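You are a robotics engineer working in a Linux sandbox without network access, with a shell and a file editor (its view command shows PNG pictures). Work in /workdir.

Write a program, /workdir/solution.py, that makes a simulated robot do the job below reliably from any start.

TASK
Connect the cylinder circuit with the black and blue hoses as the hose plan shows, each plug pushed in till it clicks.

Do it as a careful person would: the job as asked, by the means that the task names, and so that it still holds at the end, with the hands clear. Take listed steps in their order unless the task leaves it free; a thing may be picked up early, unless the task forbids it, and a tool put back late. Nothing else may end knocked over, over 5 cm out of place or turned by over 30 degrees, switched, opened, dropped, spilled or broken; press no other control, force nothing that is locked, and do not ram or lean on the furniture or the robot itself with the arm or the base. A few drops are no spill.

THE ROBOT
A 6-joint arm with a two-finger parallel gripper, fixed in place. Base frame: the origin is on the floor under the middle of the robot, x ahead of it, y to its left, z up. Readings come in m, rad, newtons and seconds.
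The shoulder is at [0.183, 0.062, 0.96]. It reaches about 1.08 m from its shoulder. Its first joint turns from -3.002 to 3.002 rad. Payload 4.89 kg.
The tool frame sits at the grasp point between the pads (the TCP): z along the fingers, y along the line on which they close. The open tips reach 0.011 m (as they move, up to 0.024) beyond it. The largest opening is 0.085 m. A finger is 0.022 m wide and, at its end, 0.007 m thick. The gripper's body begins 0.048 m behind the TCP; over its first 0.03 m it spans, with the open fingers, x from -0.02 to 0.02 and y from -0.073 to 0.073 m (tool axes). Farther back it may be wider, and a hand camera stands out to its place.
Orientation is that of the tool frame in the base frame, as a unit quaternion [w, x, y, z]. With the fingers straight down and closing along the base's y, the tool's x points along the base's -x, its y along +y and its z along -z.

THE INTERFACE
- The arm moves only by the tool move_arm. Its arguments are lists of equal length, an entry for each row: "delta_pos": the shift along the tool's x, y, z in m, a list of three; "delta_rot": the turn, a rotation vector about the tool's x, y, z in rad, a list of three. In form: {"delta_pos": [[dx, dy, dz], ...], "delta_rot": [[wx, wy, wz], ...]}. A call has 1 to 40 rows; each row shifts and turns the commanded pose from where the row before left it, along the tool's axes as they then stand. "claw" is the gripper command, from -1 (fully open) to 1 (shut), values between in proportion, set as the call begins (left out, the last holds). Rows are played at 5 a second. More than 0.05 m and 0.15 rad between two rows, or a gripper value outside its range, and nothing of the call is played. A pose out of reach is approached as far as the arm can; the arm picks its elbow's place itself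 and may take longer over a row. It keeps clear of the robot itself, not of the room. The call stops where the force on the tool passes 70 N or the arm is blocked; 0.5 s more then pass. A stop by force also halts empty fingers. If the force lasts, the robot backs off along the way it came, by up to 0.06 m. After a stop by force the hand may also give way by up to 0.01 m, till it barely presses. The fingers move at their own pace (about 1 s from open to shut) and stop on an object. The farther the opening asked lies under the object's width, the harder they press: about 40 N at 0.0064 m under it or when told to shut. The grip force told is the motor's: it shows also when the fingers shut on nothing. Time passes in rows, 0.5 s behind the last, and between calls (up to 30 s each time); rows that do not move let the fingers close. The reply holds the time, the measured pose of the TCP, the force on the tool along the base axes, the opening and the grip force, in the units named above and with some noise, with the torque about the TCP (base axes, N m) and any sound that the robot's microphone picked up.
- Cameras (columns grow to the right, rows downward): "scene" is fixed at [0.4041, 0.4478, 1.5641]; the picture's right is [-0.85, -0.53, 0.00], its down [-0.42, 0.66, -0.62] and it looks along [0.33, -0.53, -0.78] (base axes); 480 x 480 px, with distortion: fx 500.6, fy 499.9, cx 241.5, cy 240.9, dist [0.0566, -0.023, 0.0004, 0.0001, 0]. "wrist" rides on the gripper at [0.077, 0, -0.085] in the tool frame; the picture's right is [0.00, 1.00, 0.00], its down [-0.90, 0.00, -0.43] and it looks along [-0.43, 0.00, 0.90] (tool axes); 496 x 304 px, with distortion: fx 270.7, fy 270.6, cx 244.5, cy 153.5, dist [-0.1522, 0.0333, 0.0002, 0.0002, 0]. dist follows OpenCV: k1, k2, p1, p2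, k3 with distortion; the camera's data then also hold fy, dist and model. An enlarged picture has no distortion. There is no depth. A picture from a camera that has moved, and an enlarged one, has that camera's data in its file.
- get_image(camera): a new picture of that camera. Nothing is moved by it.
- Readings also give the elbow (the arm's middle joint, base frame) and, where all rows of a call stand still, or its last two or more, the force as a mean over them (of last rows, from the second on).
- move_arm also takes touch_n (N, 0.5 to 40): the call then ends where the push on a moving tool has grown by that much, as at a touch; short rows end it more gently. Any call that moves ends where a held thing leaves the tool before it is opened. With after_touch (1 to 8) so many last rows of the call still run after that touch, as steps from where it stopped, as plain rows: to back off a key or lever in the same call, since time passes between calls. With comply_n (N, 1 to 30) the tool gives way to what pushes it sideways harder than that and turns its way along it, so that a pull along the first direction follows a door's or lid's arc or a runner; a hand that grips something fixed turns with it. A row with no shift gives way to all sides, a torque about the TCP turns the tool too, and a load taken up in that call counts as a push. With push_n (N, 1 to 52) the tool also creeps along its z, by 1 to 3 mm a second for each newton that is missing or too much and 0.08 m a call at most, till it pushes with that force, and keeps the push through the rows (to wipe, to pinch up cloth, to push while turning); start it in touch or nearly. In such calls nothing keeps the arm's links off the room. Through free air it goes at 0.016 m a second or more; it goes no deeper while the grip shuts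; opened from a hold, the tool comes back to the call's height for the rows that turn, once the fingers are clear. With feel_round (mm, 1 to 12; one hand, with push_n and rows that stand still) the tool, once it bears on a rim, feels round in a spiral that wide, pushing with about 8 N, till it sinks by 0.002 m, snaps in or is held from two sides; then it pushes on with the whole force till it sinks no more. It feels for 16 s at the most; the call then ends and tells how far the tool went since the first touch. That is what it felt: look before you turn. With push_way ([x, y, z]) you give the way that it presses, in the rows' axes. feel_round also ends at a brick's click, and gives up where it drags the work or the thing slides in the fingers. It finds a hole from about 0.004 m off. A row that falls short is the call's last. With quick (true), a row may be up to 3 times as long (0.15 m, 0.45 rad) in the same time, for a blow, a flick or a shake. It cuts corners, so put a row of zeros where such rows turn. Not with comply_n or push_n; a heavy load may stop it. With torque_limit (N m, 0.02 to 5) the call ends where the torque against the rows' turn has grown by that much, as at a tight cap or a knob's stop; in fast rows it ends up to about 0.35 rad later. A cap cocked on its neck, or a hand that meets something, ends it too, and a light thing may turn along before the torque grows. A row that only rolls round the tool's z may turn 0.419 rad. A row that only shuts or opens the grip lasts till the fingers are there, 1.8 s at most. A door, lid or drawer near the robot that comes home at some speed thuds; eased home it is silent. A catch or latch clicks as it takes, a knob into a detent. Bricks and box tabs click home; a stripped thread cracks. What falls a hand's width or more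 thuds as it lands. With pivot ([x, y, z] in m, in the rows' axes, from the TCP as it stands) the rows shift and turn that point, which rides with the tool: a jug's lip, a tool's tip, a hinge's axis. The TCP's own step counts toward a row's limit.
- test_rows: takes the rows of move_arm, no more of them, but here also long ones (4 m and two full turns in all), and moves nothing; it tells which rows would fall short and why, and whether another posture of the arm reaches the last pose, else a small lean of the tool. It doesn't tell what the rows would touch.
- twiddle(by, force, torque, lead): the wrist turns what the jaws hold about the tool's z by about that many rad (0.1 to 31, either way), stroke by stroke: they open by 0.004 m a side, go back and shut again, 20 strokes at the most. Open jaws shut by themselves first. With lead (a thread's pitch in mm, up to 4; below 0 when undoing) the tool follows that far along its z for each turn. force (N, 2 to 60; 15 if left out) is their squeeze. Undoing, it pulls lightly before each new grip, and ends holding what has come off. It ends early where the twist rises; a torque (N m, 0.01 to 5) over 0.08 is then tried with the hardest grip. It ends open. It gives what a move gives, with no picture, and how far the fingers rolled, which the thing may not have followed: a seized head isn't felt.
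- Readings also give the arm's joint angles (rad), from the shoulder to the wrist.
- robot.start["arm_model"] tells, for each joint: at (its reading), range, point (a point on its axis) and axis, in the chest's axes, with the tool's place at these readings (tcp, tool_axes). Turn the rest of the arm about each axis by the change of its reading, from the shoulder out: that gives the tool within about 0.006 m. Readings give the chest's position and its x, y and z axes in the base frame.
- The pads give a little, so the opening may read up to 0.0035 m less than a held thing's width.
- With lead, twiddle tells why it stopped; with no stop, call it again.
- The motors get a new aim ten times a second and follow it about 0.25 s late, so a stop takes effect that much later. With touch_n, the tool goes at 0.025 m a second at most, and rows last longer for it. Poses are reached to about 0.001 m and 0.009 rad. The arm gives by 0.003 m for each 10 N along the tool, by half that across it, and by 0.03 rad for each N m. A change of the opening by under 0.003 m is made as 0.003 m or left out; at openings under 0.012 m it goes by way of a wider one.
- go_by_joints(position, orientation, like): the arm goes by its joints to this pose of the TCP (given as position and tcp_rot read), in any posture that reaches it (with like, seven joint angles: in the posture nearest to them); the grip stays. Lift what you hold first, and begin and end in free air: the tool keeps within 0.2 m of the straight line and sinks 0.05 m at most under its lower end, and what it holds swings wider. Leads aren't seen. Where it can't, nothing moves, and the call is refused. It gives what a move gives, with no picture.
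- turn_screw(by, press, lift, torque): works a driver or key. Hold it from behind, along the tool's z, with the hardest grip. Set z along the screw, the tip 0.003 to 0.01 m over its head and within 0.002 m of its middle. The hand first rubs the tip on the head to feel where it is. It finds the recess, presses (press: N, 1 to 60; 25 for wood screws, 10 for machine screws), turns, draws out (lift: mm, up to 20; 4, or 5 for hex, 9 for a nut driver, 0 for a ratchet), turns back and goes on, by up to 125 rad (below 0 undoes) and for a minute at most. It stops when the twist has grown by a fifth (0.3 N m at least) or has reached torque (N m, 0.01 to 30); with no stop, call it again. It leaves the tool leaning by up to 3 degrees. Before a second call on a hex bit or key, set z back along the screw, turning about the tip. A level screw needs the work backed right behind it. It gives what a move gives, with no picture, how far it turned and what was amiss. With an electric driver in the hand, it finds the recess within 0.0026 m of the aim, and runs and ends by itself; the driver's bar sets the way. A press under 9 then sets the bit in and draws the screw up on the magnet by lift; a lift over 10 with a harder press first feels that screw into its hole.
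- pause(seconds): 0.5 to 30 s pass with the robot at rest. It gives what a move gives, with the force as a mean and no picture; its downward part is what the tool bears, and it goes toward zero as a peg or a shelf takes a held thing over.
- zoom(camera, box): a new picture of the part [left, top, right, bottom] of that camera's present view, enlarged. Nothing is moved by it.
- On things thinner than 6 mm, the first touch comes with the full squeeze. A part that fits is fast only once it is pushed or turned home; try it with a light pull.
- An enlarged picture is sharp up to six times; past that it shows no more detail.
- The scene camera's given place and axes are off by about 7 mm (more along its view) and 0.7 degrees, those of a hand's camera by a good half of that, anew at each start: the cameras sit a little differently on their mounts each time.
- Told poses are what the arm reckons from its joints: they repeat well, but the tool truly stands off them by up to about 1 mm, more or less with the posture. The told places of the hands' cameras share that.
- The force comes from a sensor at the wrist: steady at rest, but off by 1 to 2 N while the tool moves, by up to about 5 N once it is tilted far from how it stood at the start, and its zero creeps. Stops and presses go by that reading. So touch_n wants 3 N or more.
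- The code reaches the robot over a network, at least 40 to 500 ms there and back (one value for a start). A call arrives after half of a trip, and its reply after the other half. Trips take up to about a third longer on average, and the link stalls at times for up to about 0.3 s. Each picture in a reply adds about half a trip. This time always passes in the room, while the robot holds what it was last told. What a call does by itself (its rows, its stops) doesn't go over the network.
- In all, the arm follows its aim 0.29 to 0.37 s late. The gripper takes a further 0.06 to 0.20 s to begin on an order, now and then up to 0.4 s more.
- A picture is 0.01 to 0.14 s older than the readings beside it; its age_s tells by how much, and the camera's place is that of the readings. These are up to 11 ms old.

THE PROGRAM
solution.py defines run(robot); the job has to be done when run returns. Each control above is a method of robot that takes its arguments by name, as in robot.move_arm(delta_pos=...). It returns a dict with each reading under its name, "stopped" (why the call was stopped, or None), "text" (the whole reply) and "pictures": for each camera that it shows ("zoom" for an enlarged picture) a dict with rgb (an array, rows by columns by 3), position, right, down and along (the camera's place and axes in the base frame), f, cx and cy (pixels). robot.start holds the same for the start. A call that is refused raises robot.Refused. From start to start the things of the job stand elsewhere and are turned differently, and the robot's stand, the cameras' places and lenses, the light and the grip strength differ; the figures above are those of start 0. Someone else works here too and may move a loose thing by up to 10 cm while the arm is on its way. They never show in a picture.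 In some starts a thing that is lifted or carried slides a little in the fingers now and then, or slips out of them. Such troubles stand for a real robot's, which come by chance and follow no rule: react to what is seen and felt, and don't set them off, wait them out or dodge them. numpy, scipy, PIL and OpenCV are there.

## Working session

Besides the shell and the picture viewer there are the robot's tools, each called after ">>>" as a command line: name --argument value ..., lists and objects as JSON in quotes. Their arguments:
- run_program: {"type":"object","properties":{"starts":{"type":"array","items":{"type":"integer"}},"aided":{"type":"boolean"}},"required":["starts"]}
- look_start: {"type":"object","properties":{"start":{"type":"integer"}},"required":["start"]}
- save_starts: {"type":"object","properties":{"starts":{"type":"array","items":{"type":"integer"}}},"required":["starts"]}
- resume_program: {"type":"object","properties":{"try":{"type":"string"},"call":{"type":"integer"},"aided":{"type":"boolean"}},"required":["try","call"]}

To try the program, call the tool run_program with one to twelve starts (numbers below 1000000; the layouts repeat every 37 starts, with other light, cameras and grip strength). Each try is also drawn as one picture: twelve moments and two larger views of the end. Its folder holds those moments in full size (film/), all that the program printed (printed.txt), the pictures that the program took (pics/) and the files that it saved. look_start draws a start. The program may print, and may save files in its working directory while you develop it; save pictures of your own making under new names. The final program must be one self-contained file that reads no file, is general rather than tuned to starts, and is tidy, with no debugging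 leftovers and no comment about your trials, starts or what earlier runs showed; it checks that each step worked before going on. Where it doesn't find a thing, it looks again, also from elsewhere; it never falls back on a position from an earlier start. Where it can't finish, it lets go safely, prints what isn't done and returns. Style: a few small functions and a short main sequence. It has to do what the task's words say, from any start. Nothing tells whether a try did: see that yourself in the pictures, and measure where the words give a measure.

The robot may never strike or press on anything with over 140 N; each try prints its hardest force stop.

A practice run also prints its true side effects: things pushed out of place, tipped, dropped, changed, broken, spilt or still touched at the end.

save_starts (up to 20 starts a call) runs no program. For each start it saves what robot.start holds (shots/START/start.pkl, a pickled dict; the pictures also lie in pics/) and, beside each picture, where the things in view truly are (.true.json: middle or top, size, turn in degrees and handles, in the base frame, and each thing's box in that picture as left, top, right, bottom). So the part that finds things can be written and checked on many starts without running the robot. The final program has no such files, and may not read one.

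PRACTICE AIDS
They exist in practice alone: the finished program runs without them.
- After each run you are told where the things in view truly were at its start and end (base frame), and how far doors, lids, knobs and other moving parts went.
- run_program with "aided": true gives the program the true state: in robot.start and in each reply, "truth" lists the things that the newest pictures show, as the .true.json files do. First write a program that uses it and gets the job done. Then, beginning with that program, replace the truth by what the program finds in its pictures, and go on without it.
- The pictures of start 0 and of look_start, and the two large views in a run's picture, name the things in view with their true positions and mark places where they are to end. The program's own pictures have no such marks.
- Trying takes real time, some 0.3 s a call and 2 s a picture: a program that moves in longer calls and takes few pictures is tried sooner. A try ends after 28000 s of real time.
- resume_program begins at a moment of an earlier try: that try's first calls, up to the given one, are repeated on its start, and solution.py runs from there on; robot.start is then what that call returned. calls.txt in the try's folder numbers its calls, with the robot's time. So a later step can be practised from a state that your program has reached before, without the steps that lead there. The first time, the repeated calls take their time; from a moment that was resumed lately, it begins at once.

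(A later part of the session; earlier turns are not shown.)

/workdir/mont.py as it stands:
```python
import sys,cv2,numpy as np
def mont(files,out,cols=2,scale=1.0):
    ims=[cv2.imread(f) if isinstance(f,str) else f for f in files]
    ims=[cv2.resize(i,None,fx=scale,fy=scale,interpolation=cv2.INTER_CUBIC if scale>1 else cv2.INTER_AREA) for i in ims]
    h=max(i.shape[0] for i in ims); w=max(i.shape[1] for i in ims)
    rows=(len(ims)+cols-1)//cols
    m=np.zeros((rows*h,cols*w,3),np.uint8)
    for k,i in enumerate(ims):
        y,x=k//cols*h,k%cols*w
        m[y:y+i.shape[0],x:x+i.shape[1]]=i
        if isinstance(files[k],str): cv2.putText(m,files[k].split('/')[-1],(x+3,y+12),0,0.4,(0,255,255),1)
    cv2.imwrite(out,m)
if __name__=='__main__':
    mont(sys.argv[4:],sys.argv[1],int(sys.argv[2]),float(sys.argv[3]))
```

View /workdir/pics/m2.png

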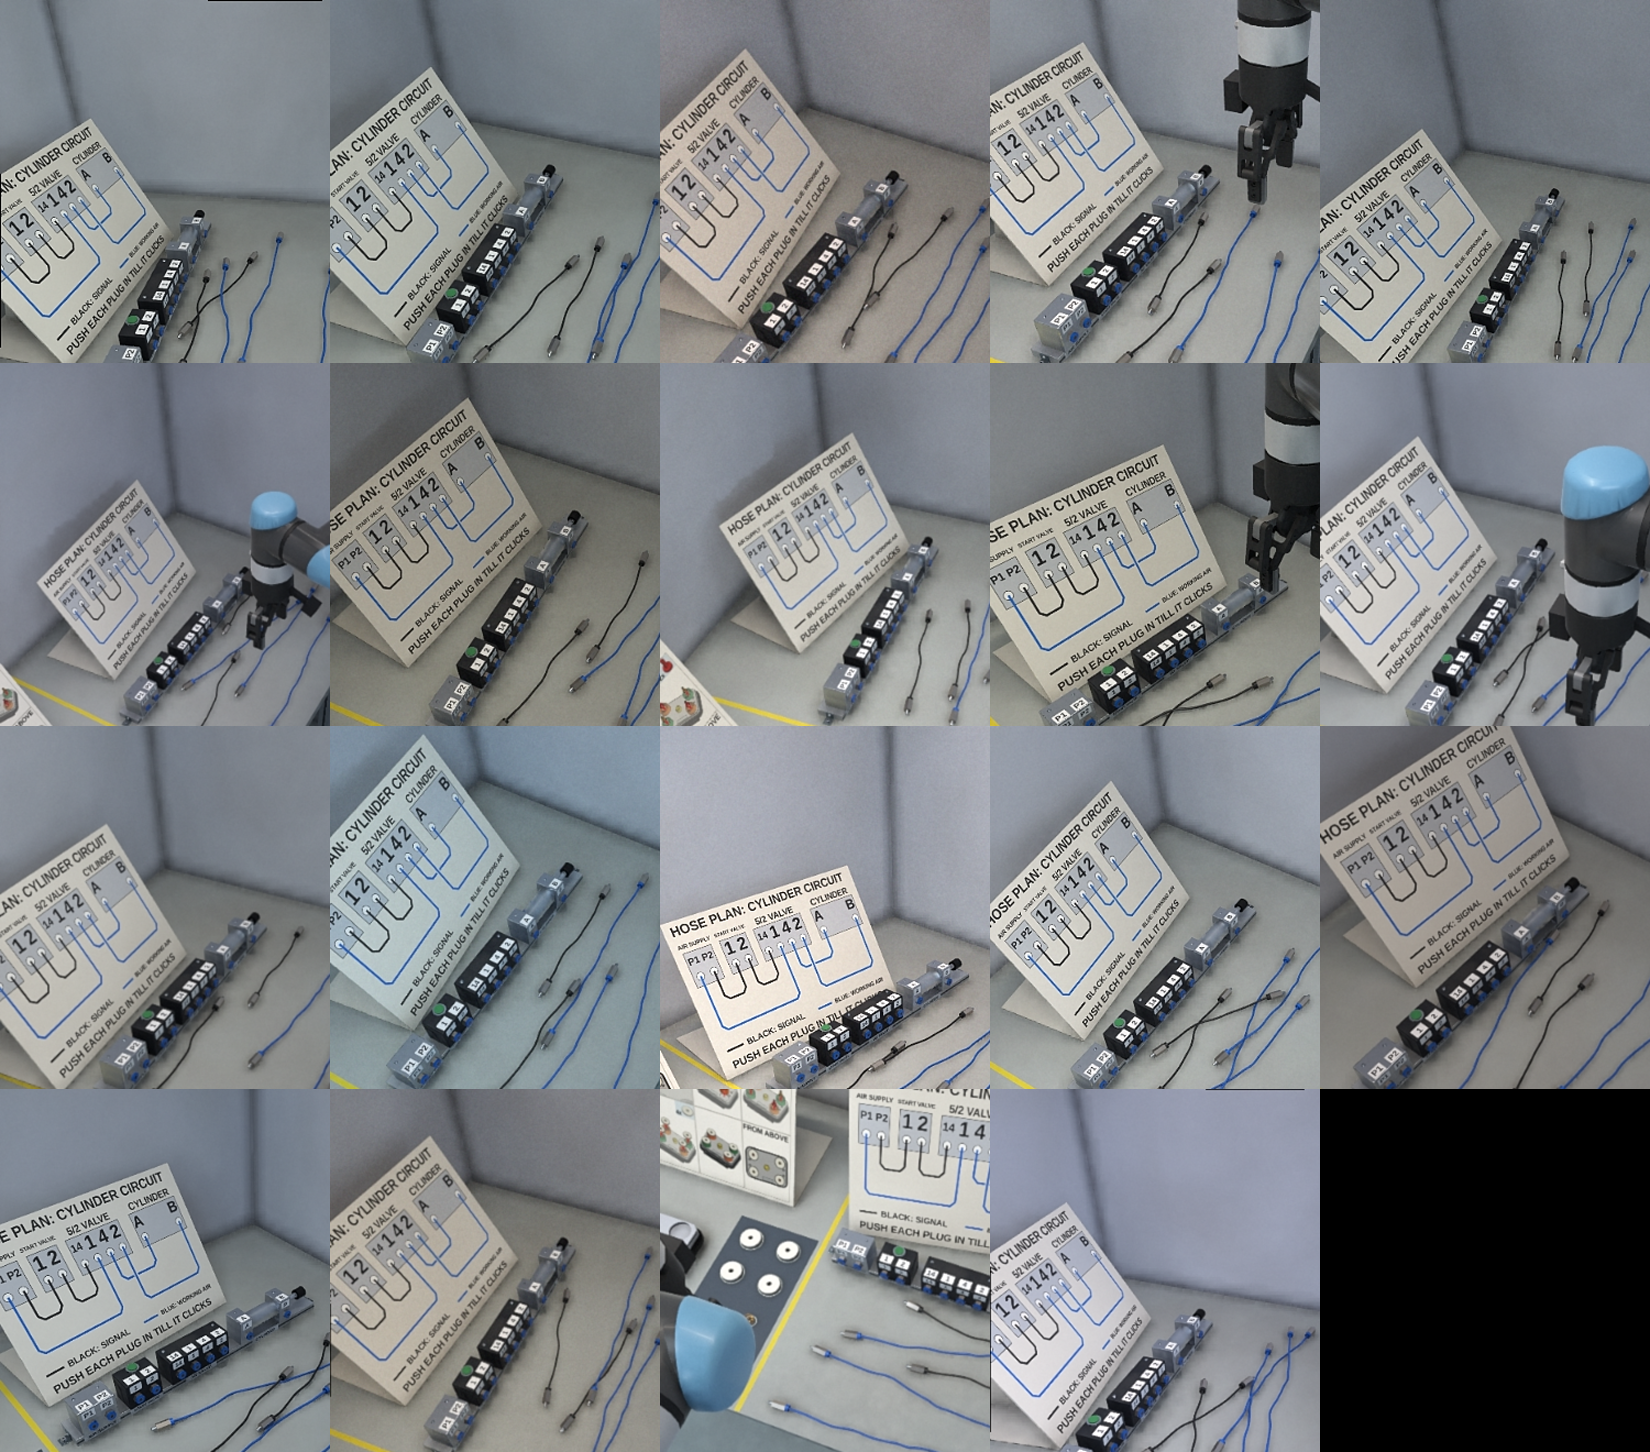

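```bash
cd /workdir; mkdir -p dev; cat > dev/lib0.py <<'E'
import numpy as np, pickle, cv2
from scipy.spatial.transform import Rotation as Rot
np.set_printoptions(precision=4,suppress=True,linewidth=150)
def pose(r):
    q=r['tcp_rot']; return np.array(r['position']), Rot.from_quat([q[1],q[2],q[3],q[0]]).as_matrix()
DOWN=np.diag([-1.,1,-1])
def ori(yaw=0,pitch=0):
    return Rot.from_euler('z',yaw,degrees=True).as_matrix()@Rot.from_euler('y',-pitch,degrees=True).as_matrix()@DOWN
def short(r):
    return f"t={r['time_s']} p={r['position']} q={r['tcp_rot']} F={r['ft_force']} T={r['wrist_torque']} gap={r['finger_gap']} g={r['grasp_force']} stop={r['stopped']} "+' | '.join(l for l in r['text'].split('\n') if not l.startswith(('time_s','position','tcp_rot','ft_','wrist_','finger_','grasp_','joint','elbow','chest')))
class A:
    def __init__(s,robot):
        s.robot=robot; s.p,s.R=pose(robot.start)
    def go(s,p,R=None,step=0.045,tag='',**kw):
        if R is None: R=s.R
        p=np.array(p,float)
        w=Rot.from_matrix(s.R.T@R).as_rotvec()
        n=int(max(1,np.ceil(np.linalg.norm(p-s.p)/step),np.ceil(np.linalg.norm(w)/0.14)))
        dp=[];dr=[];Rc=s.R
        for i in range(n):
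            dp.append((Rc.T@((p-s.p)/n)).tolist()); dr.append((w/n).tolist()); Rc=Rc@Rot.from_rotvec(w/n).as_matrix()
        r=s.robot.move_arm(delta_pos=dp,delta_rot=dr,**kw)
        s.p,s.R=p,R
        if r['stopped']: s.p,s.R=pose(r)
        print(tag,p,short(r))
        return r
    def grip(s,gap,n=3):
        r=s.robot.move_arm(delta_pos=[[0,0,0]]*n,delta_rot=[[0,0,0]]*n,claw=1-2*gap/0.085)
        print('grip',gap,short(r)); return r
    def pic(s,box=None,cam='wrist'):
        r=s.robot.get_image(camera=cam) if box is None else s.robot.zoom(camera=cam,box=box)
        if 'truth' in r: s.truth=r['truth']
        return r
def plugs(t):
    t=t['things'] if isinstance(t,dict) else t
    return [(x['name'],x['centre'],x['yaw'],x['tilt']) for x in t if 'plug' in x['name']]
E
cat dev/lib0.py - > solution.py <<'E'
def run(robot):
    a=A(robot)
    a.go([0.7,0,0.95],ori())
    for y in (0.14,0.0,-0.15):
        a.go([0.85,y,0.83],ori())
        a.pic(); a.pic([120,150,368,302])
        a.go([0.81,y,0.80],ori(0,25))
        a.pic(); a.pic([120,150,368,302])
    a.go([0.82,-0.02,0.81],ori(0,25))
    a.pic([200,190,300,260])
    a.go([0.805,0.1,0.85],ori(0))
    a.go([0.805,0.186,0.80],ori(93))
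    a.pic(); a.pic([170,200,320,304])
    a.grip(0.03)
    a.pic()
    a.go([0.805,0.184,0.77],ori(93))
    a.pic()
    a.go([0.805,0.184,0.745],ori(93),touch_n=4,step=0.005)
    a.pic()
    print(a.truth)
E
```

```text
(no output)
```

>>> run_program --starts '[0]' --aided true

```text
start 0: the program ran to its end; ended at 30 s after 31 calls; force stops 0; side effects: none; picture: runs/005_start0/film.png
truly, at the start (base frame, m): black hose middle [0.818, 0.057, 0.743]; black hose plug middle [0.805, 0.186, 0.746], turned -177.0 degrees; black hose plug middle [0.831, -0.072, 0.746], turned -176.0 degrees; black hose middle [0.745, -0.174, 0.743]; black hose plug middle [0.751, -0.045, 0.746], turned 179.0 degrees; black hose plug middle [0.74, -0.304, 0.746], turned 176.0 degrees; blue hose middle [0.769, -0.007, 0.743]; blue hose plug middle [0.725, 0.193, 0.746], turned -172.0 degrees; blue hose plug middle [0.814, -0.207, 0.746], turned -173.0 degrees; blue hose middle [0.713, 0.011, 0.743]; blue hose plug middle [0.663, 0.209, 0.746], turned -171.0 degrees; blue hose plug middle [0.764, -0.187, 0.747], turned -74.0 degrees; blue hose middle [0.597, -0.018, 0.743]; blue hose plug middle [0.585, 0.186, 0.746], turned 178.0 degrees; blue hose plug middle [0.609, -0.222, 0.746], turned 178.0 degrees
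truly, at the end (base frame, m): black hose middle [0.818, 0.057, 0.743]; black hose plug middle [0.805, 0.186, 0.746], turned -177.0 degrees; black hose middle [0.745, -0.174, 0.743]; black hose plug middle [0.751, -0.045, 0.746], turned 179.0 degrees; blue hose middle [0.769, -0.007, 0.743]; blue hose plug middle [0.725, 0.193, 0.746], turned -172.0 degrees; blue hose middle [0.713, 0.011, 0.743]; blue hose plug middle [0.663, 0.209, 0.746], turned -171.0 degrees; blue hose middle [0.597, -0.018, 0.743]; blue hose plug middle [0.585, 0.186, 0.746], turned 178.0 degrees; blue hose plug middle [0.609, -0.222, 0.746], turned 178.0 degrees; end cap middle [0.793, 0.33, 0.744], turned -50.0 degrees; end cap middle [0.873, 0.33, 0.744], turned 30.0 degrees; coil spring middle [0.713, 0.33, 0.748], turned -20.0 degrees; coil spring middle [0.633, 0.33, 0.748], turned 120.0 degrees; end cap middle [0.793, 0.41, 0.744], turned -90.0 degrees
': 'black hose', 'centre': [0.818, 0.057, 0.743], 'corners': [[0.829, -0.052, 0.746], [0.807, 0.167, 0.746], [0.807, 0.167, 0.746], [0.829, -0.052, 0.746]], 'top_z': 0.746}, {'name': 'black hose plug', 'centre': [0.805, 0.186, 0.746], 'size': [0.013, 0.015, 0.04], 'yaw': -177.0, 'tilt': 90, 'foot_top_z': [0.74, 0.753]}, {'name': 'black hose plug', 'centre': [0.831, -0.072, 0.746], 'size': [0.013, 0.015, 0.04], 'yaw': -176.0, 'tilt': 90, 'foot_top_z': [0.74, 0.753]}, {'name': 'black hose', 'centre': [0.745, -0.174, 0.743], 'corners': [[0.75, -0.065, 0.746], [0.75, -0.065, 0.746], [0.741, -0.284, 0.746], [0.741, -0.284, 0.746]], 'top_z': 0.746}, {'name': 'black hose plug', 'centre': [0.751, -0.045, 0.746], 'size': [0.013, 0.015, 0.04], 'yaw': 179.0, 'tilt': 90, 'foot_top_z': [0.74, 0.753]}, {'name': 'black hose plug', 'centre': [0.74, -0.304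, 0.746], 'size': [0.013, 0.015, 0.04], 'yaw': 176.0, 'tilt': 90, 'foot_top_z': [0.74, 0.753]}, {'name': 'blue hose', 'centre': [0.769, -0.007, 0.743], 'corners': [[0.81, -0.187, 0.746], [0.729, 0.174, 0.746], [0.729, 0.174, 0.746], [0.81, -0.187, 0.746]], 'top_z': 0.746}, {'name': 'blue hose plug', 'centre': [0.725, 0.193, 0.746], 'size': [0.013, 0.015, 0.04], 'yaw': -172.0, 'tilt': 90, 'foot_top_z': [0.74, 0.753]}, {'name': 'blue hose plug', 'centre': [0.814, -0.207, 0.746], 'size': [0.013, 0.015, 0.04], 'yaw': -173.0, 'tilt': 90, 'foot_top_z': [0.74, 0.753]}, {'name': 'blue hose', 'centre': [0.713, 0.011, 0.743], 'corners': [[0.758, -0.168, 0.748], [0.667, 0.19, 0.746], [0.667, 0.19, 0.746], [0.758, -0.168, 0.748]], 'top_z': 0.748}, {'name': 'blue hose plug', 'centre': [0.663, 0.209, 0.746], 'size': [0.013, 0.015, 0.04], 'yaw': -171.0, 'tilt': 90, 'foot_top_z': [0.74, 0.753]}, {'name': 'blue hose plug', 'centre': [0.764, -0.187, 0.747], 'size': [0.013, 0.015, 0.04], 'yaw': -74.0, 'tilt': 88, 'foot_top_z': [0.74, 0.754]}, {'name': 'blue hose', 'centre': [0.597, -0.018, 0.743], 'corners': [[0.608, -0.203, 0.746], [0.586, 0.167, 0.746], [0.586, 0.167, 0.746], [0.608, -0.203, 0.746]], 'top_z': 0.746}, {'name': 'blue hose plug', 'centre': [0.585, 0.186, 0.746], 'size': [0.013, 0.015, 0.04], 'yaw': 178.0, 'tilt': 90, 'foot_top_z': [0.74, 0.753]}, {'name': 'blue hose plug', 'centre': [0.609, -0.222, 0.746], 'size': [0.013, 0.015, 0.04], 'yaw': 178.0, 'tilt': 90, 'foot_top_z': [0.74, 0.753]}, {'name': 'end cap', 'centre': [0.793, 0.33, 0.744], 'size': [0.04, 0.04, 0.008], 'yaw': -50.0, 'tilt': 0, 'foot_top_z': [0.74, 0.748]}]
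```

```bash
cd /workdir; P=runs/005_start0/pics; cut -c1-220 runs/005_start0/printed.txt | head -20; ls $P/*.png | xargs -n1 basename | tr '\n' ' '; python3 mont.py pics/a.png 3 1 $(ls $P/*.png | tail -n +3)
```

```text
 [0.7  0.   0.95] t=3.1 p=[0.7, 0.0014, 0.9492] q=[-0.001, 0.0, 1.0, 0.0] F=[-0.1, -0.4, 1.1] T=[0.04, -0.07, 0.0] gap=0.0852 g=0.1 stop=None 
 [0.85 0.14 0.83] t=5.0 p=[0.8501, 0.141, 0.8298] q=[-0.002, 0.0, 1.0, -0.001] F=[-0.7, -0.8, 0.5] T=[0.12, -0.12, 0.01] gap=0.0852 g=0.1 stop=None 
 [0.81 0.14 0.8 ] t=6.9 p=[0.8101, 0.1406, 0.8004] q=[0.216, 0.001, 0.976, 0.002] F=[-0.7, -0.6, 0.8] T=[0.08, -0.06, 0.08] gap=0.0852 g=0.1 stop=None 
 [0.85 0.   0.83] t=9.6 p=[0.8502, 0.0016, 0.8304] q=[0.001, 0.0, 1.0, 0.001] F=[-0.1, -0.4, 0.9] T=[0.05, -0.03, 0.0] gap=0.0852 g=0.0 stop=None 
 [0.81 0.   0.8 ] t=12.4 p=[0.8096, 0.0004, 0.7994] q=[0.217, 0.0, 0.976, 0.0] F=[-0.2, -0.9, 0.6] T=[0.12, -0.01, 0.1] gap=0.0852 g=0.0 stop=None 
 [ 0.85 -0.15  0.83] t=15.1 p=[0.8501, -0.1489, 0.8303] q=[0.0, 0.0, 1.0, 0.0] F=[0.3, -0.3, 0.0] T=[0.03, 0.05, 0.0] gap=0.0852 g=0.0 stop=None 
 [ 0.81 -0.15  0.8 ] t=17.9 p=[0.8098, -0.1494, 0.8001] q=[0.215, -0.001, 0.977, -0.001] F=[-0.4, -0.8, 1.1] T=[0.09, -0.01, 0.08] gap=0.0852 g=0.2 stop=None 
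 [ 0.82 -0.02  0.81] t=19.5 p=[0.8196, -0.0192, 0.8099] q=[0.215, 0.0, 0.977, -0.002] F=[-0.4, -0.3, 0.8] T=[0.05, -0.04, 0.07] gap=0.0852 g=0.1 stop=None 
 [0.805 0.1   0.85 ] t=21.3 p=[0.8048, 0.1007, 0.8496] q=[0.0, 0.0, 1.0, -0.002] F=[-0.6, 0.0, -0.1] T=[0.0, -0.13, 0.01] gap=0.0852 g=0.1 stop=None 
 [0.805 0.186 0.8  ] t=24.5 p=[0.8045, 0.1864, 0.7993] q=[0.002, 0.725, -0.689, 0.0] F=[0.1, -0.9, 0.8] T=[0.11, -0.02, 0.01] gap=0.0852 g=0.0 stop=None 
grip 0.03 t=26.9 p=[0.8045, 0.1864, 0.7994] q=[0.002, 0.724, -0.69, 0.001] F=[0.0, -1.3, 0.8] T=[0.19, -0.04, 0.02] gap=0.0305 g=0.1 stop=None mean force: [0.11, -1.26, 0.74]
 [0.805 0.184 0.77 ] t=28.0 p=[0.8051, 0.1842, 0.7692] q=[0.003, 0.724, -0.69, 0.0] F=[-0.4, -0.9, 0.9] T=[0.1, -0.08, 0.04] gap=0.0305 g=0.1 stop=None 
 [0.805 0.184 0.745] t=29.5 p=[0.8044, 0.1845, 0.7634] q=[0.002, 0.724, -0.69, 0.001] F=[0.0, -1.0, 0.9] T=[0.13, -0.02, 0.01] gap=0.0305 g=0.0 stop=stopped in row 4: the force on the tool changed by as much as was asked
[{'name': 'black hose', 'centre': [0.818, 0.057, 0.743], 'corners': [[0.829, -0.052, 0.746], [0.807, 0.167, 0.746], [0.807, 0.167, 0.746], [0.829, -0.052, 0.746]], 'top_z': 0.746}, {'name': 'black hose plug', 'centre': [
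000_scene.png 000_wrist.png 004_wrist.png 005_zoom.png 007_wrist.png 008_zoom.png 010_wrist.png 011_zoom.png 014_wrist.png 015_zoom.png 017_wrist.png 018_zoom.png 021_wrist.png 022_zoom.png 024_zoom.png 028_wrist.png 029_zoom.png 031_wrist.png 033_wrist.png 036_wrist.png 
```

View /workdir/pics/a.png

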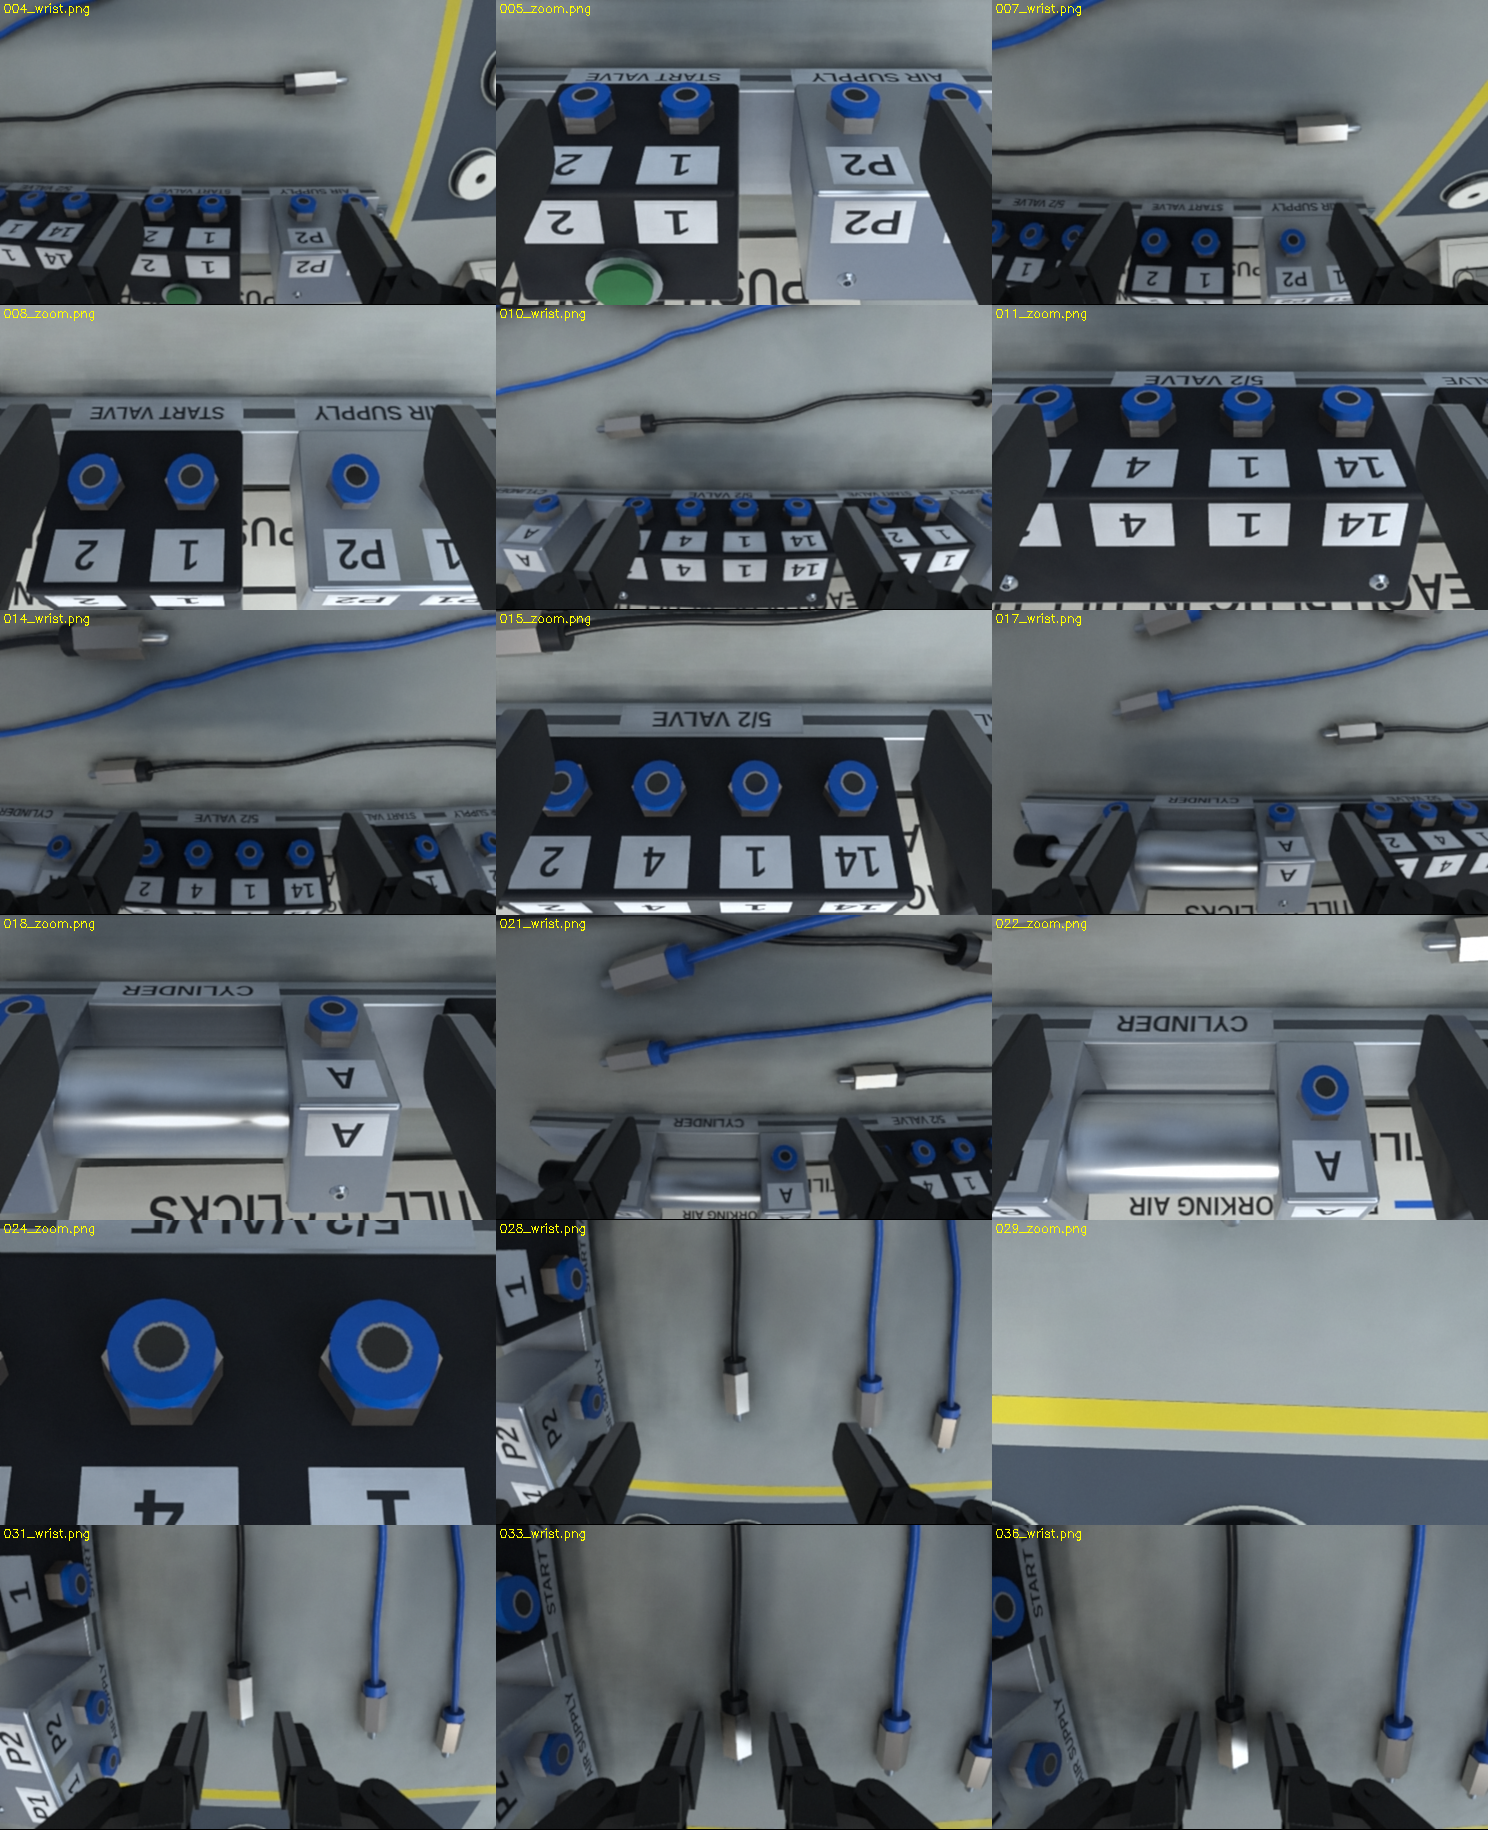

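```bash
cd /workdir; cat > dev/off.py <<'E'
import json,cv2,numpy as np,glob,pickle
from scipy import ndimage as ndi
np.set_printoptions(precision=4,suppress=True,linewidth=150)
def load(path):
    d=json.load(open(path.replace('.png','.json')))
    d={k:(np.array(v) if isinstance(v,list) else v) for k,v in d.items()}
    d['rgb']=cv2.imread(path)[:,:,::-1].copy(); d['name']=path
    return d
E
cat > dev/t1.py <<'E'
from off import *
from scipy.optimize import least_squares
from scipy.spatial.transform import Rotation as Rot
obs=[]
for f in sorted(glob.glob('../runs/005_start0/pics/*zoom.png')+glob.glob('../runs/004_start0/pics/0[01][269]_zoom.png')):
    if '002_zoom' in f: continue
    d=load(f); im=d['rgb'].astype(float)
    b=(im[...,2]-im[...,0])/(im[...,2]+im[...,0]+20)>0.3
    holes=ndi.binary_fill_holes(b)&~b
    l,n=ndi.label(holes)
    R=np.c_[d['right'],d['down'],d['along']]
    for i in range(1,n+1):
        ys,xs=np.nonzero(l==i)
        if len(ys)<30: continue
        u=np.array([(xs.mean()-d['cx'])/d['f'],(ys.mean()-d['cy'])/d['f'],1])
        ray=R@u; t=(0.775-d['position'][2])/ray[2]; P=d['position']+t*ray
        print(f[-26:],len(ys),P,np.ptp(xs)+1,(np.ptp(xs)+1)/d['f']*t)
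        obs.append((d['position'],R,u,P,d['f']))
ys=[]
ids=[]
for o in obs:
    k=[i for i,y in enumerate(ys) if abs(y-o[3][1])<0.01]
    if not k: ys.append(o[3][1]); k=[len(ys)-1]
    ids.append(k[0])
def res(x,full=True):
    out=[]
    for o,k in zip(obs,ids):
        R=o[1]@Rot.from_rotvec(x[:3]).as_matrix(); c=o[0]+o[1]@x[3:6]
        P=np.array([x[6]+x[7]*x[9+k],x[9+k],x[8]])
        q=R.T@(P-c); out+=list((q[:2]/q[2]-o[2][:2])*q[2]*1000/0.2)
    return np.r_[out,x[:3]/0.007,x[3:6]/0.004]
s=least_squares(res,np.r_[np.zeros(6),0.88,0,0.775,ys])
print(s.x[:9],np.sort(s.x[9:]),np.diff(np.sort(s.x[9:])),np.std(s.fun)*0.2)
print(np.sqrt(np.diag(np.linalg.inv(s.jac.T@s.jac))))
E
cd dev; python3 t1.py
```

```text
4_start0/pics/009_zoom.png 97 [0.8733 0.0314 0.775 ] 14 0.008173776003536356
4_start0/pics/009_zoom.png 99 [0.8734 0.0881 0.775 ] 14 0.008173837286907747
4_start0/pics/009_zoom.png 99 [0.8735 0.1215 0.775 ] 14 0.008175339574168718
4_start0/pics/012_zoom.png 210 [ 0.8761 -0.0654  0.775 ] 19 0.008947880835415567
4_start0/pics/012_zoom.png 207 [ 0.876 -0.031  0.775] 18 0.008474817326135612
4_start0/pics/012_zoom.png 207 [0.876  0.0033 0.775 ] 18 0.008474466380203036
4_start0/pics/012_zoom.png 206 [0.8759 0.0375 0.775 ] 18 0.008473376756246456
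4_start0/pics/016_zoom.png 212 [ 0.8756 -0.121   0.775 ] 18 0.008444313973582298
5_start0/pics/005_zoom.png 286 [0.8719 0.086  0.775 ] 26 0.00877474777897167
5_start0/pics/005_zoom.png 277 [0.872 0.12  0.775] 25 0.008437784164513207
5_start0/pics/005_zoom.png 281 [0.872  0.1773 0.775 ] 25 0.008437353201164842
5_start0/pics/008_zoom.png 461 [0.8814 0.0835 0.775 ] 25 0.009037360491217778
5_start0/pics/008_zoom.png 457 [0.8814 0.1191 0.775 ] 25 0.009039270304075206
5_start0/pics/008_zoom.png 446 [0.8814 0.1788 0.775 ] 24 0.00868468745629556
5_start0/pics/011_zoom.png 271 [ 0.8718 -0.0309  0.775 ] 25 0.00844956601543599
5_start0/pics/011_zoom.png 276 [0.8718 0.0031 0.775 ] 25 0.00845364426291191
5_start0/pics/011_zoom.png 278 [0.8719 0.0371 0.775 ] 25 0.008457106121807143
5_start0/pics/015_zoom.png 457 [ 0.8814 -0.0321  0.775 ] 25 0.009056057845996586
5_start0/pics/015_zoom.png 455 [0.8815 0.0034 0.775 ] 25 0.009057910944225003
5_start0/pics/015_zoom.png 448 [0.8815 0.0388 0.775 ] 24 0.008695465312654463
5_start0/pics/018_zoom.png 278 [ 0.8717 -0.1212  0.775 ] 25 0.008453305144406476
5_start0/pics/022_zoom.png 452 [ 0.8812 -0.12    0.775 ] 25 0.009033368705561024
5_start0/pics/024_zoom.png 2179 [ 0.8781 -0.0296  0.775 ] 57 0.008934198751644707
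5_start0/pics/024_zoom.png 2168 [0.8782 0.0054 0.775 ] 57 0.008934883606407464
[ 0.0046  0.0077 -0.0011  0.0002  0.0011  0.0052  0.8688  0.0011  0.7784] [-0.1213 -0.0594 -0.0274  0.0046  0.0366  0.0906  0.1226  0.1767] [0.0619 0.032  0.032  0.032  0.054  0.032  0.0541] 0.08269593038249895
[0.0021 0.0021 0.0012 0.004  0.001  0.0006 0.0006 0.0008 0.0009 0.004  0.004  0.004  0.004  0.004  0.004  0.004  0.004 ]
```

```bash
cd /workdir; cat > dev/core.py <<'E'
import cv2
import numpy as np
from scipy import ndimage as ndi
from scipy.optimize import least_squares
from scipy.spatial.transform import Rotation
np.set_printoptions(precision=4,suppress=True,linewidth=170)

PORT_AT = {"P1": 0.0, "P2": 0.032, "S1": 0.086, "S2": 0.118, "14": 0.172, "1": 0.204,
           "4": 0.236, "2": 0.268, "A": 0.330, "B": 0.426}
PORT_HEIGHT = 0.038
CAM_AT = np.array([0.077, 0.0, -0.085])
CAM_AXES = Rotation.from_euler("y", -0.4448).as_matrix() @ np.array([[0, -1, 0], [1, 0, 0], [0, 0, 1.0]])
UP = np.array([0, 0, 1.0])


def rot(vec):
    return Rotation.from_rotvec(vec).as_matrix()


def heading(yaw):
    return np.array([np.cos(yaw), np.sin(yaw), 0.0])


def tool_axes(yaw, lean=0.0):
    return rot([0, 0, yaw]) @ rot([0, -lean, 0]) @ np.diag([-1.0, 1, -1])


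def short(r):
    return f"t={r['time_s']} p={r['position']} F={r['ft_force']} T={r['wrist_torque']} gap={r['finger_gap']} g={r['grasp_force']} "+' | '.join(l for l in r['text'].split('\n') if not l.startswith(('time_s','position','tcp_rot','ft_','wrist_','finger_','grasp_','joint','elbow','chest')))


class View:
    def __init__(self, pic, mount):
        self.rgb = pic["rgb"]
        self.told = np.array(pic["position"]), np.column_stack([pic["right"], pic["down"], pic["along"]])
        self.K = np.array([[pic["f"], 0, pic["cx"]], [0, pic.get("fy", pic["f"]), pic["cy"]], [0, 0, 1]])
        self.dist = np.array(pic.get("dist", np.zeros(5)), float)
        self.remount(mount)

    def remount(self, mount):
        self.at = self.told[0] + self.told[1] @ mount[3:]
        self.axes = self.told[1] @ rot(mount[:3])

    def rays(self, px):
        flat = cv2.undistortPoints(np.reshape(px, (-1, 1, 2)).astype(float), self.K, self.dist)[:, 0]
        return np.c_[flat, np.ones(len(flat))] @ self.axes.T

    def on_level(self, px, z):
        rays = self.rays(px)
        return self.at + rays * ((z - self.at[2]) / rays[:, 2:])

    def pixels(self, points):
        q = (np.asarray(points) - self.at) @ self.axes
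        xy = q[..., :2] / np.maximum(q[..., 2:], 1e-3)
        r2 = np.minimum((xy ** 2).sum(-1, keepdims=True), 2.5)
        xy = xy * (1 + self.dist[0] * r2 + self.dist[1] * r2 ** 2)
        return xy * self.K[[0, 1], [0, 1]] + self.K[:2, 2]


class Arm:
    def __init__(self, robot):
        self.robot, self.mount = robot, np.zeros(6)
        self.lens = robot.start["pictures"]["wrist"]
        self.note(robot.start)
        self.aim = self.at, self.axes

    def note(self, reply):
        w, x, y, z = reply["tcp_rot"]
        self.reply, self.at = reply, np.array(reply["position"])
        self.axes = Rotation.from_quat([x, y, z, w]).as_matrix()
        self.force, self.gap = np.array(reply["ft_force"]), reply["finger_gap"]
        return reply

    def move(self, *poses, step=0.04, rest=0, tag='', **options):
        shifts, turns = [], []
        at, axes = self.aim
        for goal, goal_axes in poses:
            goal_axes = axes if goal_axes is None else goal_axes
            turn = Rotation.from_matrix(axes.T @ goal_axes).as_rotvec()
            count = int(max(np.linalg.norm(goal - at) / step, np.linalg.norm(turn) / 0.14)) + 1
            for _ in range(count):
                shifts.append((axes.T @ (goal - at) / count).tolist())
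                turns.append((turn / count).tolist())
                axes = axes @ rot(turn / count)
            at = np.array(goal)
        shifts += [[0, 0, 0]] * rest
        turns += [[0, 0, 0]] * rest
        for i in range(0, len(shifts), 40):
            reply = self.note(self.robot.move_arm(delta_pos=shifts[i:i + 40], delta_rot=turns[i:i + 40], **options))
            print('move',tag,at,short(reply))
            if reply["stopped"]:
                self.aim = self.at, self.axes
                return reply
        self.aim = at, axes
        return reply

    def grip(self, gap):
        r=self.note(self.robot.move_arm(delta_pos=[[0, 0, 0]], delta_rot=[[0, 0, 0]], claw=1 - 2 * gap / 0.085))
        print('grip',gap,short(r))
        return r

    def look(self, box=None):
        if box is None:
            r=self.robot.get_image(camera="wrist"); pic = r["pictures"]["wrist"]
        else:
            r=self.robot.zoom(camera="wrist", box=[int(v) for v in box]); pic = r["pictures"]["zoom"]
        self.truth=r.get('truth')
        return View(pic, self.mount)

    def look_from(self, target, distance, yaw, lean):
        axes = tool_axes(yaw, lean)
        return self.move((target - axes @ (CAM_AXES[:, 2] * distance + CAM_AT), axes), rest=1)


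def blueness(rgb):
    rgb = rgb.astype(np.float32)
    return (rgb[..., 2] - rgb[..., 0]) / (rgb[..., 2] + rgb[..., 0] + 30)


def port_holes(view):
    blue = blueness(view.rgb) > 0.3
    labels, count = ndi.label(ndi.binary_fill_holes(blue) & ~blue)
    holes = []
    for i in range(1, count + 1):
        rows, cols = np.nonzero(labels == i)
        if len(rows) >= 4:
            holes.append([cols.mean(), rows.mean()])
    return np.reshape(holes, (-1, 2))


def port_places(rail):
    return rail[:3] + np.outer(list(PORT_AT.values()), heading(rail[3] - np.pi / 2))


def match_rail(points):
    offsets, best = np.array(list(PORT_AT.values())), (0, None)
    for a in points:
        for b in points:
            span = np.linalg.norm(b - a)
            yaw = np.arctan2(*(b - a)[1::-1]) + np.pi / 2
            if span < 0.08 or np.cos(yaw) < 0.5:
                continue
            for i, j in zip(*np.nonzero(abs(offsets[None] - offsets[:, None] - span) < 0.012)):
                rail = np.r_[(a + b) / 2 - heading(yaw - np.pi / 2) * (offsets[i] + offsets[j]) / 2, yaw]
                miss = np.linalg.norm(port_places(rail)[:, None] - points, axis=2).min(1)
                score = np.clip(1 - (miss / 0.012) ** 2, 0, 1).sum()
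                if score > best[0]:
                    best = score, rail
    return best


def fit_rail(views, rail):
    sights = []
    for view in views:
        for hole in port_holes(view):
            miss = np.linalg.norm(view.pixels(port_places(rail)) - hole, axis=1) / view.K[0, 0]
            if miss.min() < 0.06:
                sights.append((view, miss.argmin(), hole))

    def misfit(x):
        for view in views:
            view.remount(x[:6])
        ports = port_places(x[6:])
        off = [(view.pixels(ports[i]) - hole) / view.K[0, 0] / 0.001 for view, i, hole in sights]
        return np.r_[np.ravel(off), x[:3] / 0.007, x[3:6] / 0.004]

    fit = least_squares(misfit, np.r_[np.zeros(6), rail], loss="soft_l1")
    print('fit',len(sights),fit.x,np.std(fit.fun),np.sqrt(np.diag(np.linalg.inv(fit.jac.T@fit.jac))))
    return fit.x[:6], fit.x[6:]


def survey(arm):
    arm.look_from(np.array([0.85, -0.05, 0.76]), 0.45, 0, 0.4)
    full=arm.look()
    views = [arm.look(b) for b in ([60, 76, 260, 199], [236, 76, 436, 199])]
    pts = np.vstack([v.on_level(port_holes(v), 0.778) for v in views if len(port_holes(v))])
    score, rail = match_rail(pts)
    print('rail',score,rail)
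    views = []
    for along, dist, yaw, lean in ((0.06, 0.2, 0.6, 0.45), (0.2, 0.3, 0, 0.05), (0.2, 0.19, 0, 0.65), (0.36, 0.2, -0.6, 0.45)):
        arm.look_from(rail[:3] + heading(rail[3] - np.pi / 2) * along, dist, rail[3] + yaw, lean)
        views.append(arm.look([124, 76, 372, 228]))
    arm.mount, rail = fit_rail(views, rail)
    return rail
E
cat dev/core.py - > solution.py <<'E'
def plugs(t):
    t=t['things'] if isinstance(t,dict) else t
    return [(x['name'][:4],x['centre'],x['yaw'],x['tilt']) for x in t if 'plug' in x['name']]
def run(robot):
    arm=Arm(robot)
    rail=survey(arm)
    ports=dict(zip(PORT_AT,port_places(rail)))
    lean=0.26
    c=np.array([0.805,0.184,0.7465]); yaw=np.radians(93)
    R=tool_axes(yaw,lean)
    hold=np.array([0,0,0.0155])
    arm.move((c-R@hold+UP*0.06,R),claw=1-2*0.028/0.085)
    arm.look()
    arm.move((c-R@hold+UP*0.01,R))
    arm.move((c-R@hold,R),step=0.002,touch_n=4)
    arm.look([186,150,310,290])
    arm.grip(0)
    arm.look([186,150,310,290])
    arm.move((c-R@hold+UP*0.06,R),step=0.02)
    arm.look([186,150,310,290]); print(plugs(arm.truth))
    robot.get_image(camera='scene')
    R=tool_axes(rail[3],lean); n=heading(rail[3])
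    P=ports['P2']
    arm.move((P-n*0.06-R@hold+UP*0.03,R))
    arm.move((P-n*0.03-R@hold,R),rest=2)
    arm.look(); print(plugs(arm.truth))
    arm.look([186,150,310,290])
    robot.get_image(camera='scene')
    robot.zoom(camera='scene',box=[60,260,160,360])
    for d in np.arange(0.022,0.0,-0.002):
        r=arm.move((P-n*d-R@hold,R),rest=2,tag=f'{d:.3f}')
        if r['ft_force'][0]<-30: break
    arm.look([186,150,310,290]); print(plugs(arm.truth))
    robot.zoom(camera='scene',box=[60,260,160,360])
    arm.grip(0.022)
    arm.move((arm.aim[0]+UP*0.1-n*0.03,R))
    arm.look(); print(plugs(arm.truth))
    arm.look_from(np.array([0.75,0,0.74]),0.45,0,-0.3)
    arm.look()
    robot.zoom(camera='scene',box=[40,180,260,400])
E
```

```text
(no output)
```

>>> run_program --starts '[0]' --aided true

```text
start 0: the program ran to its end; ended at 50 s after 47 calls; force stops 0; side effects: none; picture: runs/006_start0/film.png
truly, at the start (base frame, m): black hose middle [0.818, 0.057, 0.743]; black hose plug middle [0.805, 0.186, 0.746], turned -177.0 degrees; black hose plug middle [0.831, -0.072, 0.746], turned -176.0 degrees; black hose middle [0.745, -0.174, 0.743]; black hose plug middle [0.751, -0.045, 0.746], turned 179.0 degrees; black hose plug middle [0.74, -0.304, 0.746], turned 176.0 degrees; blue hose middle [0.769, -0.007, 0.743]; blue hose plug middle [0.725, 0.193, 0.746], turned -172.0 degrees; blue hose plug middle [0.814, -0.207, 0.746], turned -173.0 degrees; blue hose middle [0.713, 0.011, 0.743]; blue hose plug middle [0.663, 0.209, 0.746], turned -171.0 degrees; blue hose plug middle [0.764, -0.187, 0.747], turned -74.0 degrees; blue hose middle [0.597, -0.018, 0.743]; blue hose plug middle [0.585, 0.186, 0.746], turned 178.0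 degrees; blue hose plug middle [0.609, -0.222, 0.746], turned 178.0 degrees
truly, at the end (base frame, m): black hose middle [0.776, 0.11, 0.745]; black hose plug middle [0.829, 0.222, 0.746], turned -45.0 degrees; black hose plug middle [0.786, -0.014, 0.746], turned -155.0 degrees; black hose middle [0.745, -0.174, 0.743]; black hose plug middle [0.751, -0.045, 0.746], turned 179.0 degrees; black hose plug middle [0.74, -0.304, 0.746], turned 176.0 degrees; blue hose middle [0.769, -0.007, 0.743]; blue hose plug middle [0.725, 0.193, 0.746], turned -172.0 degrees; blue hose plug middle [0.814, -0.207, 0.746], turned -173.0 degrees; blue hose middle [0.713, 0.011, 0.743]; blue hose plug middle [0.663, 0.209, 0.746], turned -171.0 degrees; blue hose plug middle [0.764, -0.187, 0.747], turned -74.0 degrees; blue hose middle [0.597, -0.018, 0.743]; blue hose plug middle [0.585, 0.186, 0.746], turned 178.0 degrees; blue hose plug middle [0.609, -0.222, 0.746], turned 178.0 degrees; hose plan middle [1.072, -0.014, 0.873], turned -88.0 degrees
.69, 0.64]
move 0.020 [0.8444 0.1768 0.7931] t=31.2 p=[0.8433, 0.1769, 0.7928] F=[-4.1, -1.3, 1.1] T=[0.02, 0.0, 0.02] gap=0.0149 g=39.7 mean force: [-2.94, -0.14, 0.87]
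move 0.018 [0.8464 0.1768 0.7931] t=32.5 p=[0.8434, 0.1769, 0.7928] F=[-8.5, -0.8, 1.6] T=[-0.02, 0.09, 0.01] gap=0.0149 g=39.4 mean force: [-8.58, -0.93, 1.56]
move 0.016 [0.8484 0.1768 0.7931] t=33.9 p=[0.8435, 0.177, 0.793] F=[-16.2, -2.1, 2.4] T=[0.0, 0.22, 0.0] gap=0.0149 g=39.9 mean force: [-16.18, -1.86, 2.51]
move 0.014 [0.8504 0.1768 0.7931] t=35.3 p=[0.8438, 0.1772, 0.793] F=[-22.0, -2.7, 3.4] T=[-0.03, 0.33, -0.02] gap=0.0149 g=40.2 mean force: [-21.89, -2.36, 3.48]
move 0.012 [0.8524 0.1768 0.7931] t=36.6 p=[0.8448, 0.1769, 0.7925] F=[-23.2, -3.3, 3.1] T=[0.05, 0.34, -0.01] gap=0.0149 g=39.8 mean force: [-22.87, -3.01, 3.14]
move 0.010 [0.8544 0.1768 0.7931] t=38.0 p=[0.849, 0.1767, 0.7924] F=[-17.2, -2.3, 0.9] T=[0.0, 0.27, 0.02] gap=0.0132 g=39.6 mean force: [-18.51, -1.99, 0.79]
move 0.008 [0.8564 0.1768 0.7931] t=39.3 p=[0.8492, 0.1768, 0.7922] F=[-22.4, -3.0, 1.5] T=[-0.04, 0.28, -0.01] gap=0.0127 g=39.9 mean force: [-22.01, -2.91, 1.64]
move 0.006 [0.8584 0.1768 0.7931] t=40.7 p=[0.8514, 0.1767, 0.7912] F=[-21.7, -2.5, 0.9] T=[0.01, 0.31, 0.01] gap=0.0127 g=40.2 mean force: [-21.83, -2.56, 0.87]
move 0.004 [0.8604 0.1768 0.7931] t=42.0 p=[0.8529, 0.1769, 0.7906] F=[-21.6, -2.3, 0.2] T=[0.0, 0.28, 0.02] gap=0.0127 g=40.5 mean force: [-21.52, -2.47, -0.06]
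move 0.002 [0.8624 0.1768 0.7931] t=43.4 p=[0.8531, 0.1769, 0.7908] F=[-29.6, -2.8, 0.8] T=[0.05, 0.48, 0.05] gap=0.0127 g=39.0 mean force: [-29.24, -2.84, 0.57]
[('blac', [0.85, 0.177, 0.769], -78.0, 97), ('blue', [0.725, 0.193, 0.746], -172.0, 90), ('blue', [0.663, 0.209, 0.746], -171.0, 90), ('blue', [0.585, 0.186, 0.746], 178.0, 90), ('blue', [0.609, -0.222, 0.746], 178.0, 90)]
grip 0.022 t=45.6 p=[0.8526, 0.1767, 0.7903] F=[-0.6, -1.0, 0.7] T=[0.12, -0.12, 0.05] gap=0.0221 g=0.1 mean force: [-0.85, -0.96, 0.53]
move  [0.8324 0.1769 0.8931] t=47.1 p=[0.8313, 0.1767, 0.8933] F=[-0.4, -0.7, 0.5] T=[0.09, -0.07, 0.05] gap=0.0221 g=0.1 
[('blac', [0.829, 0.222, 0.746], -45.0, 90), ('blac', [0.786, -0.014, 0.746], -155.0, 90), ('blue', [0.725, 0.193, 0.746], -172.0, 90), ('blue', [0.663, 0.209, 0.746], -171.0, 90), ('blue', [0.585, 0.186, 0.746], 178.0, 90), ('blue', [0.609, -0.222, 0.746], 178.0, 90)]
move  [0.7335 0.     1.0813] t=49.7 p=[0.7315, -0.0002, 1.0815] F=[0.1, 0.0, 0.5] T=[0.0, -0.02, -0.01] gap=0.0216 g=0.1
```

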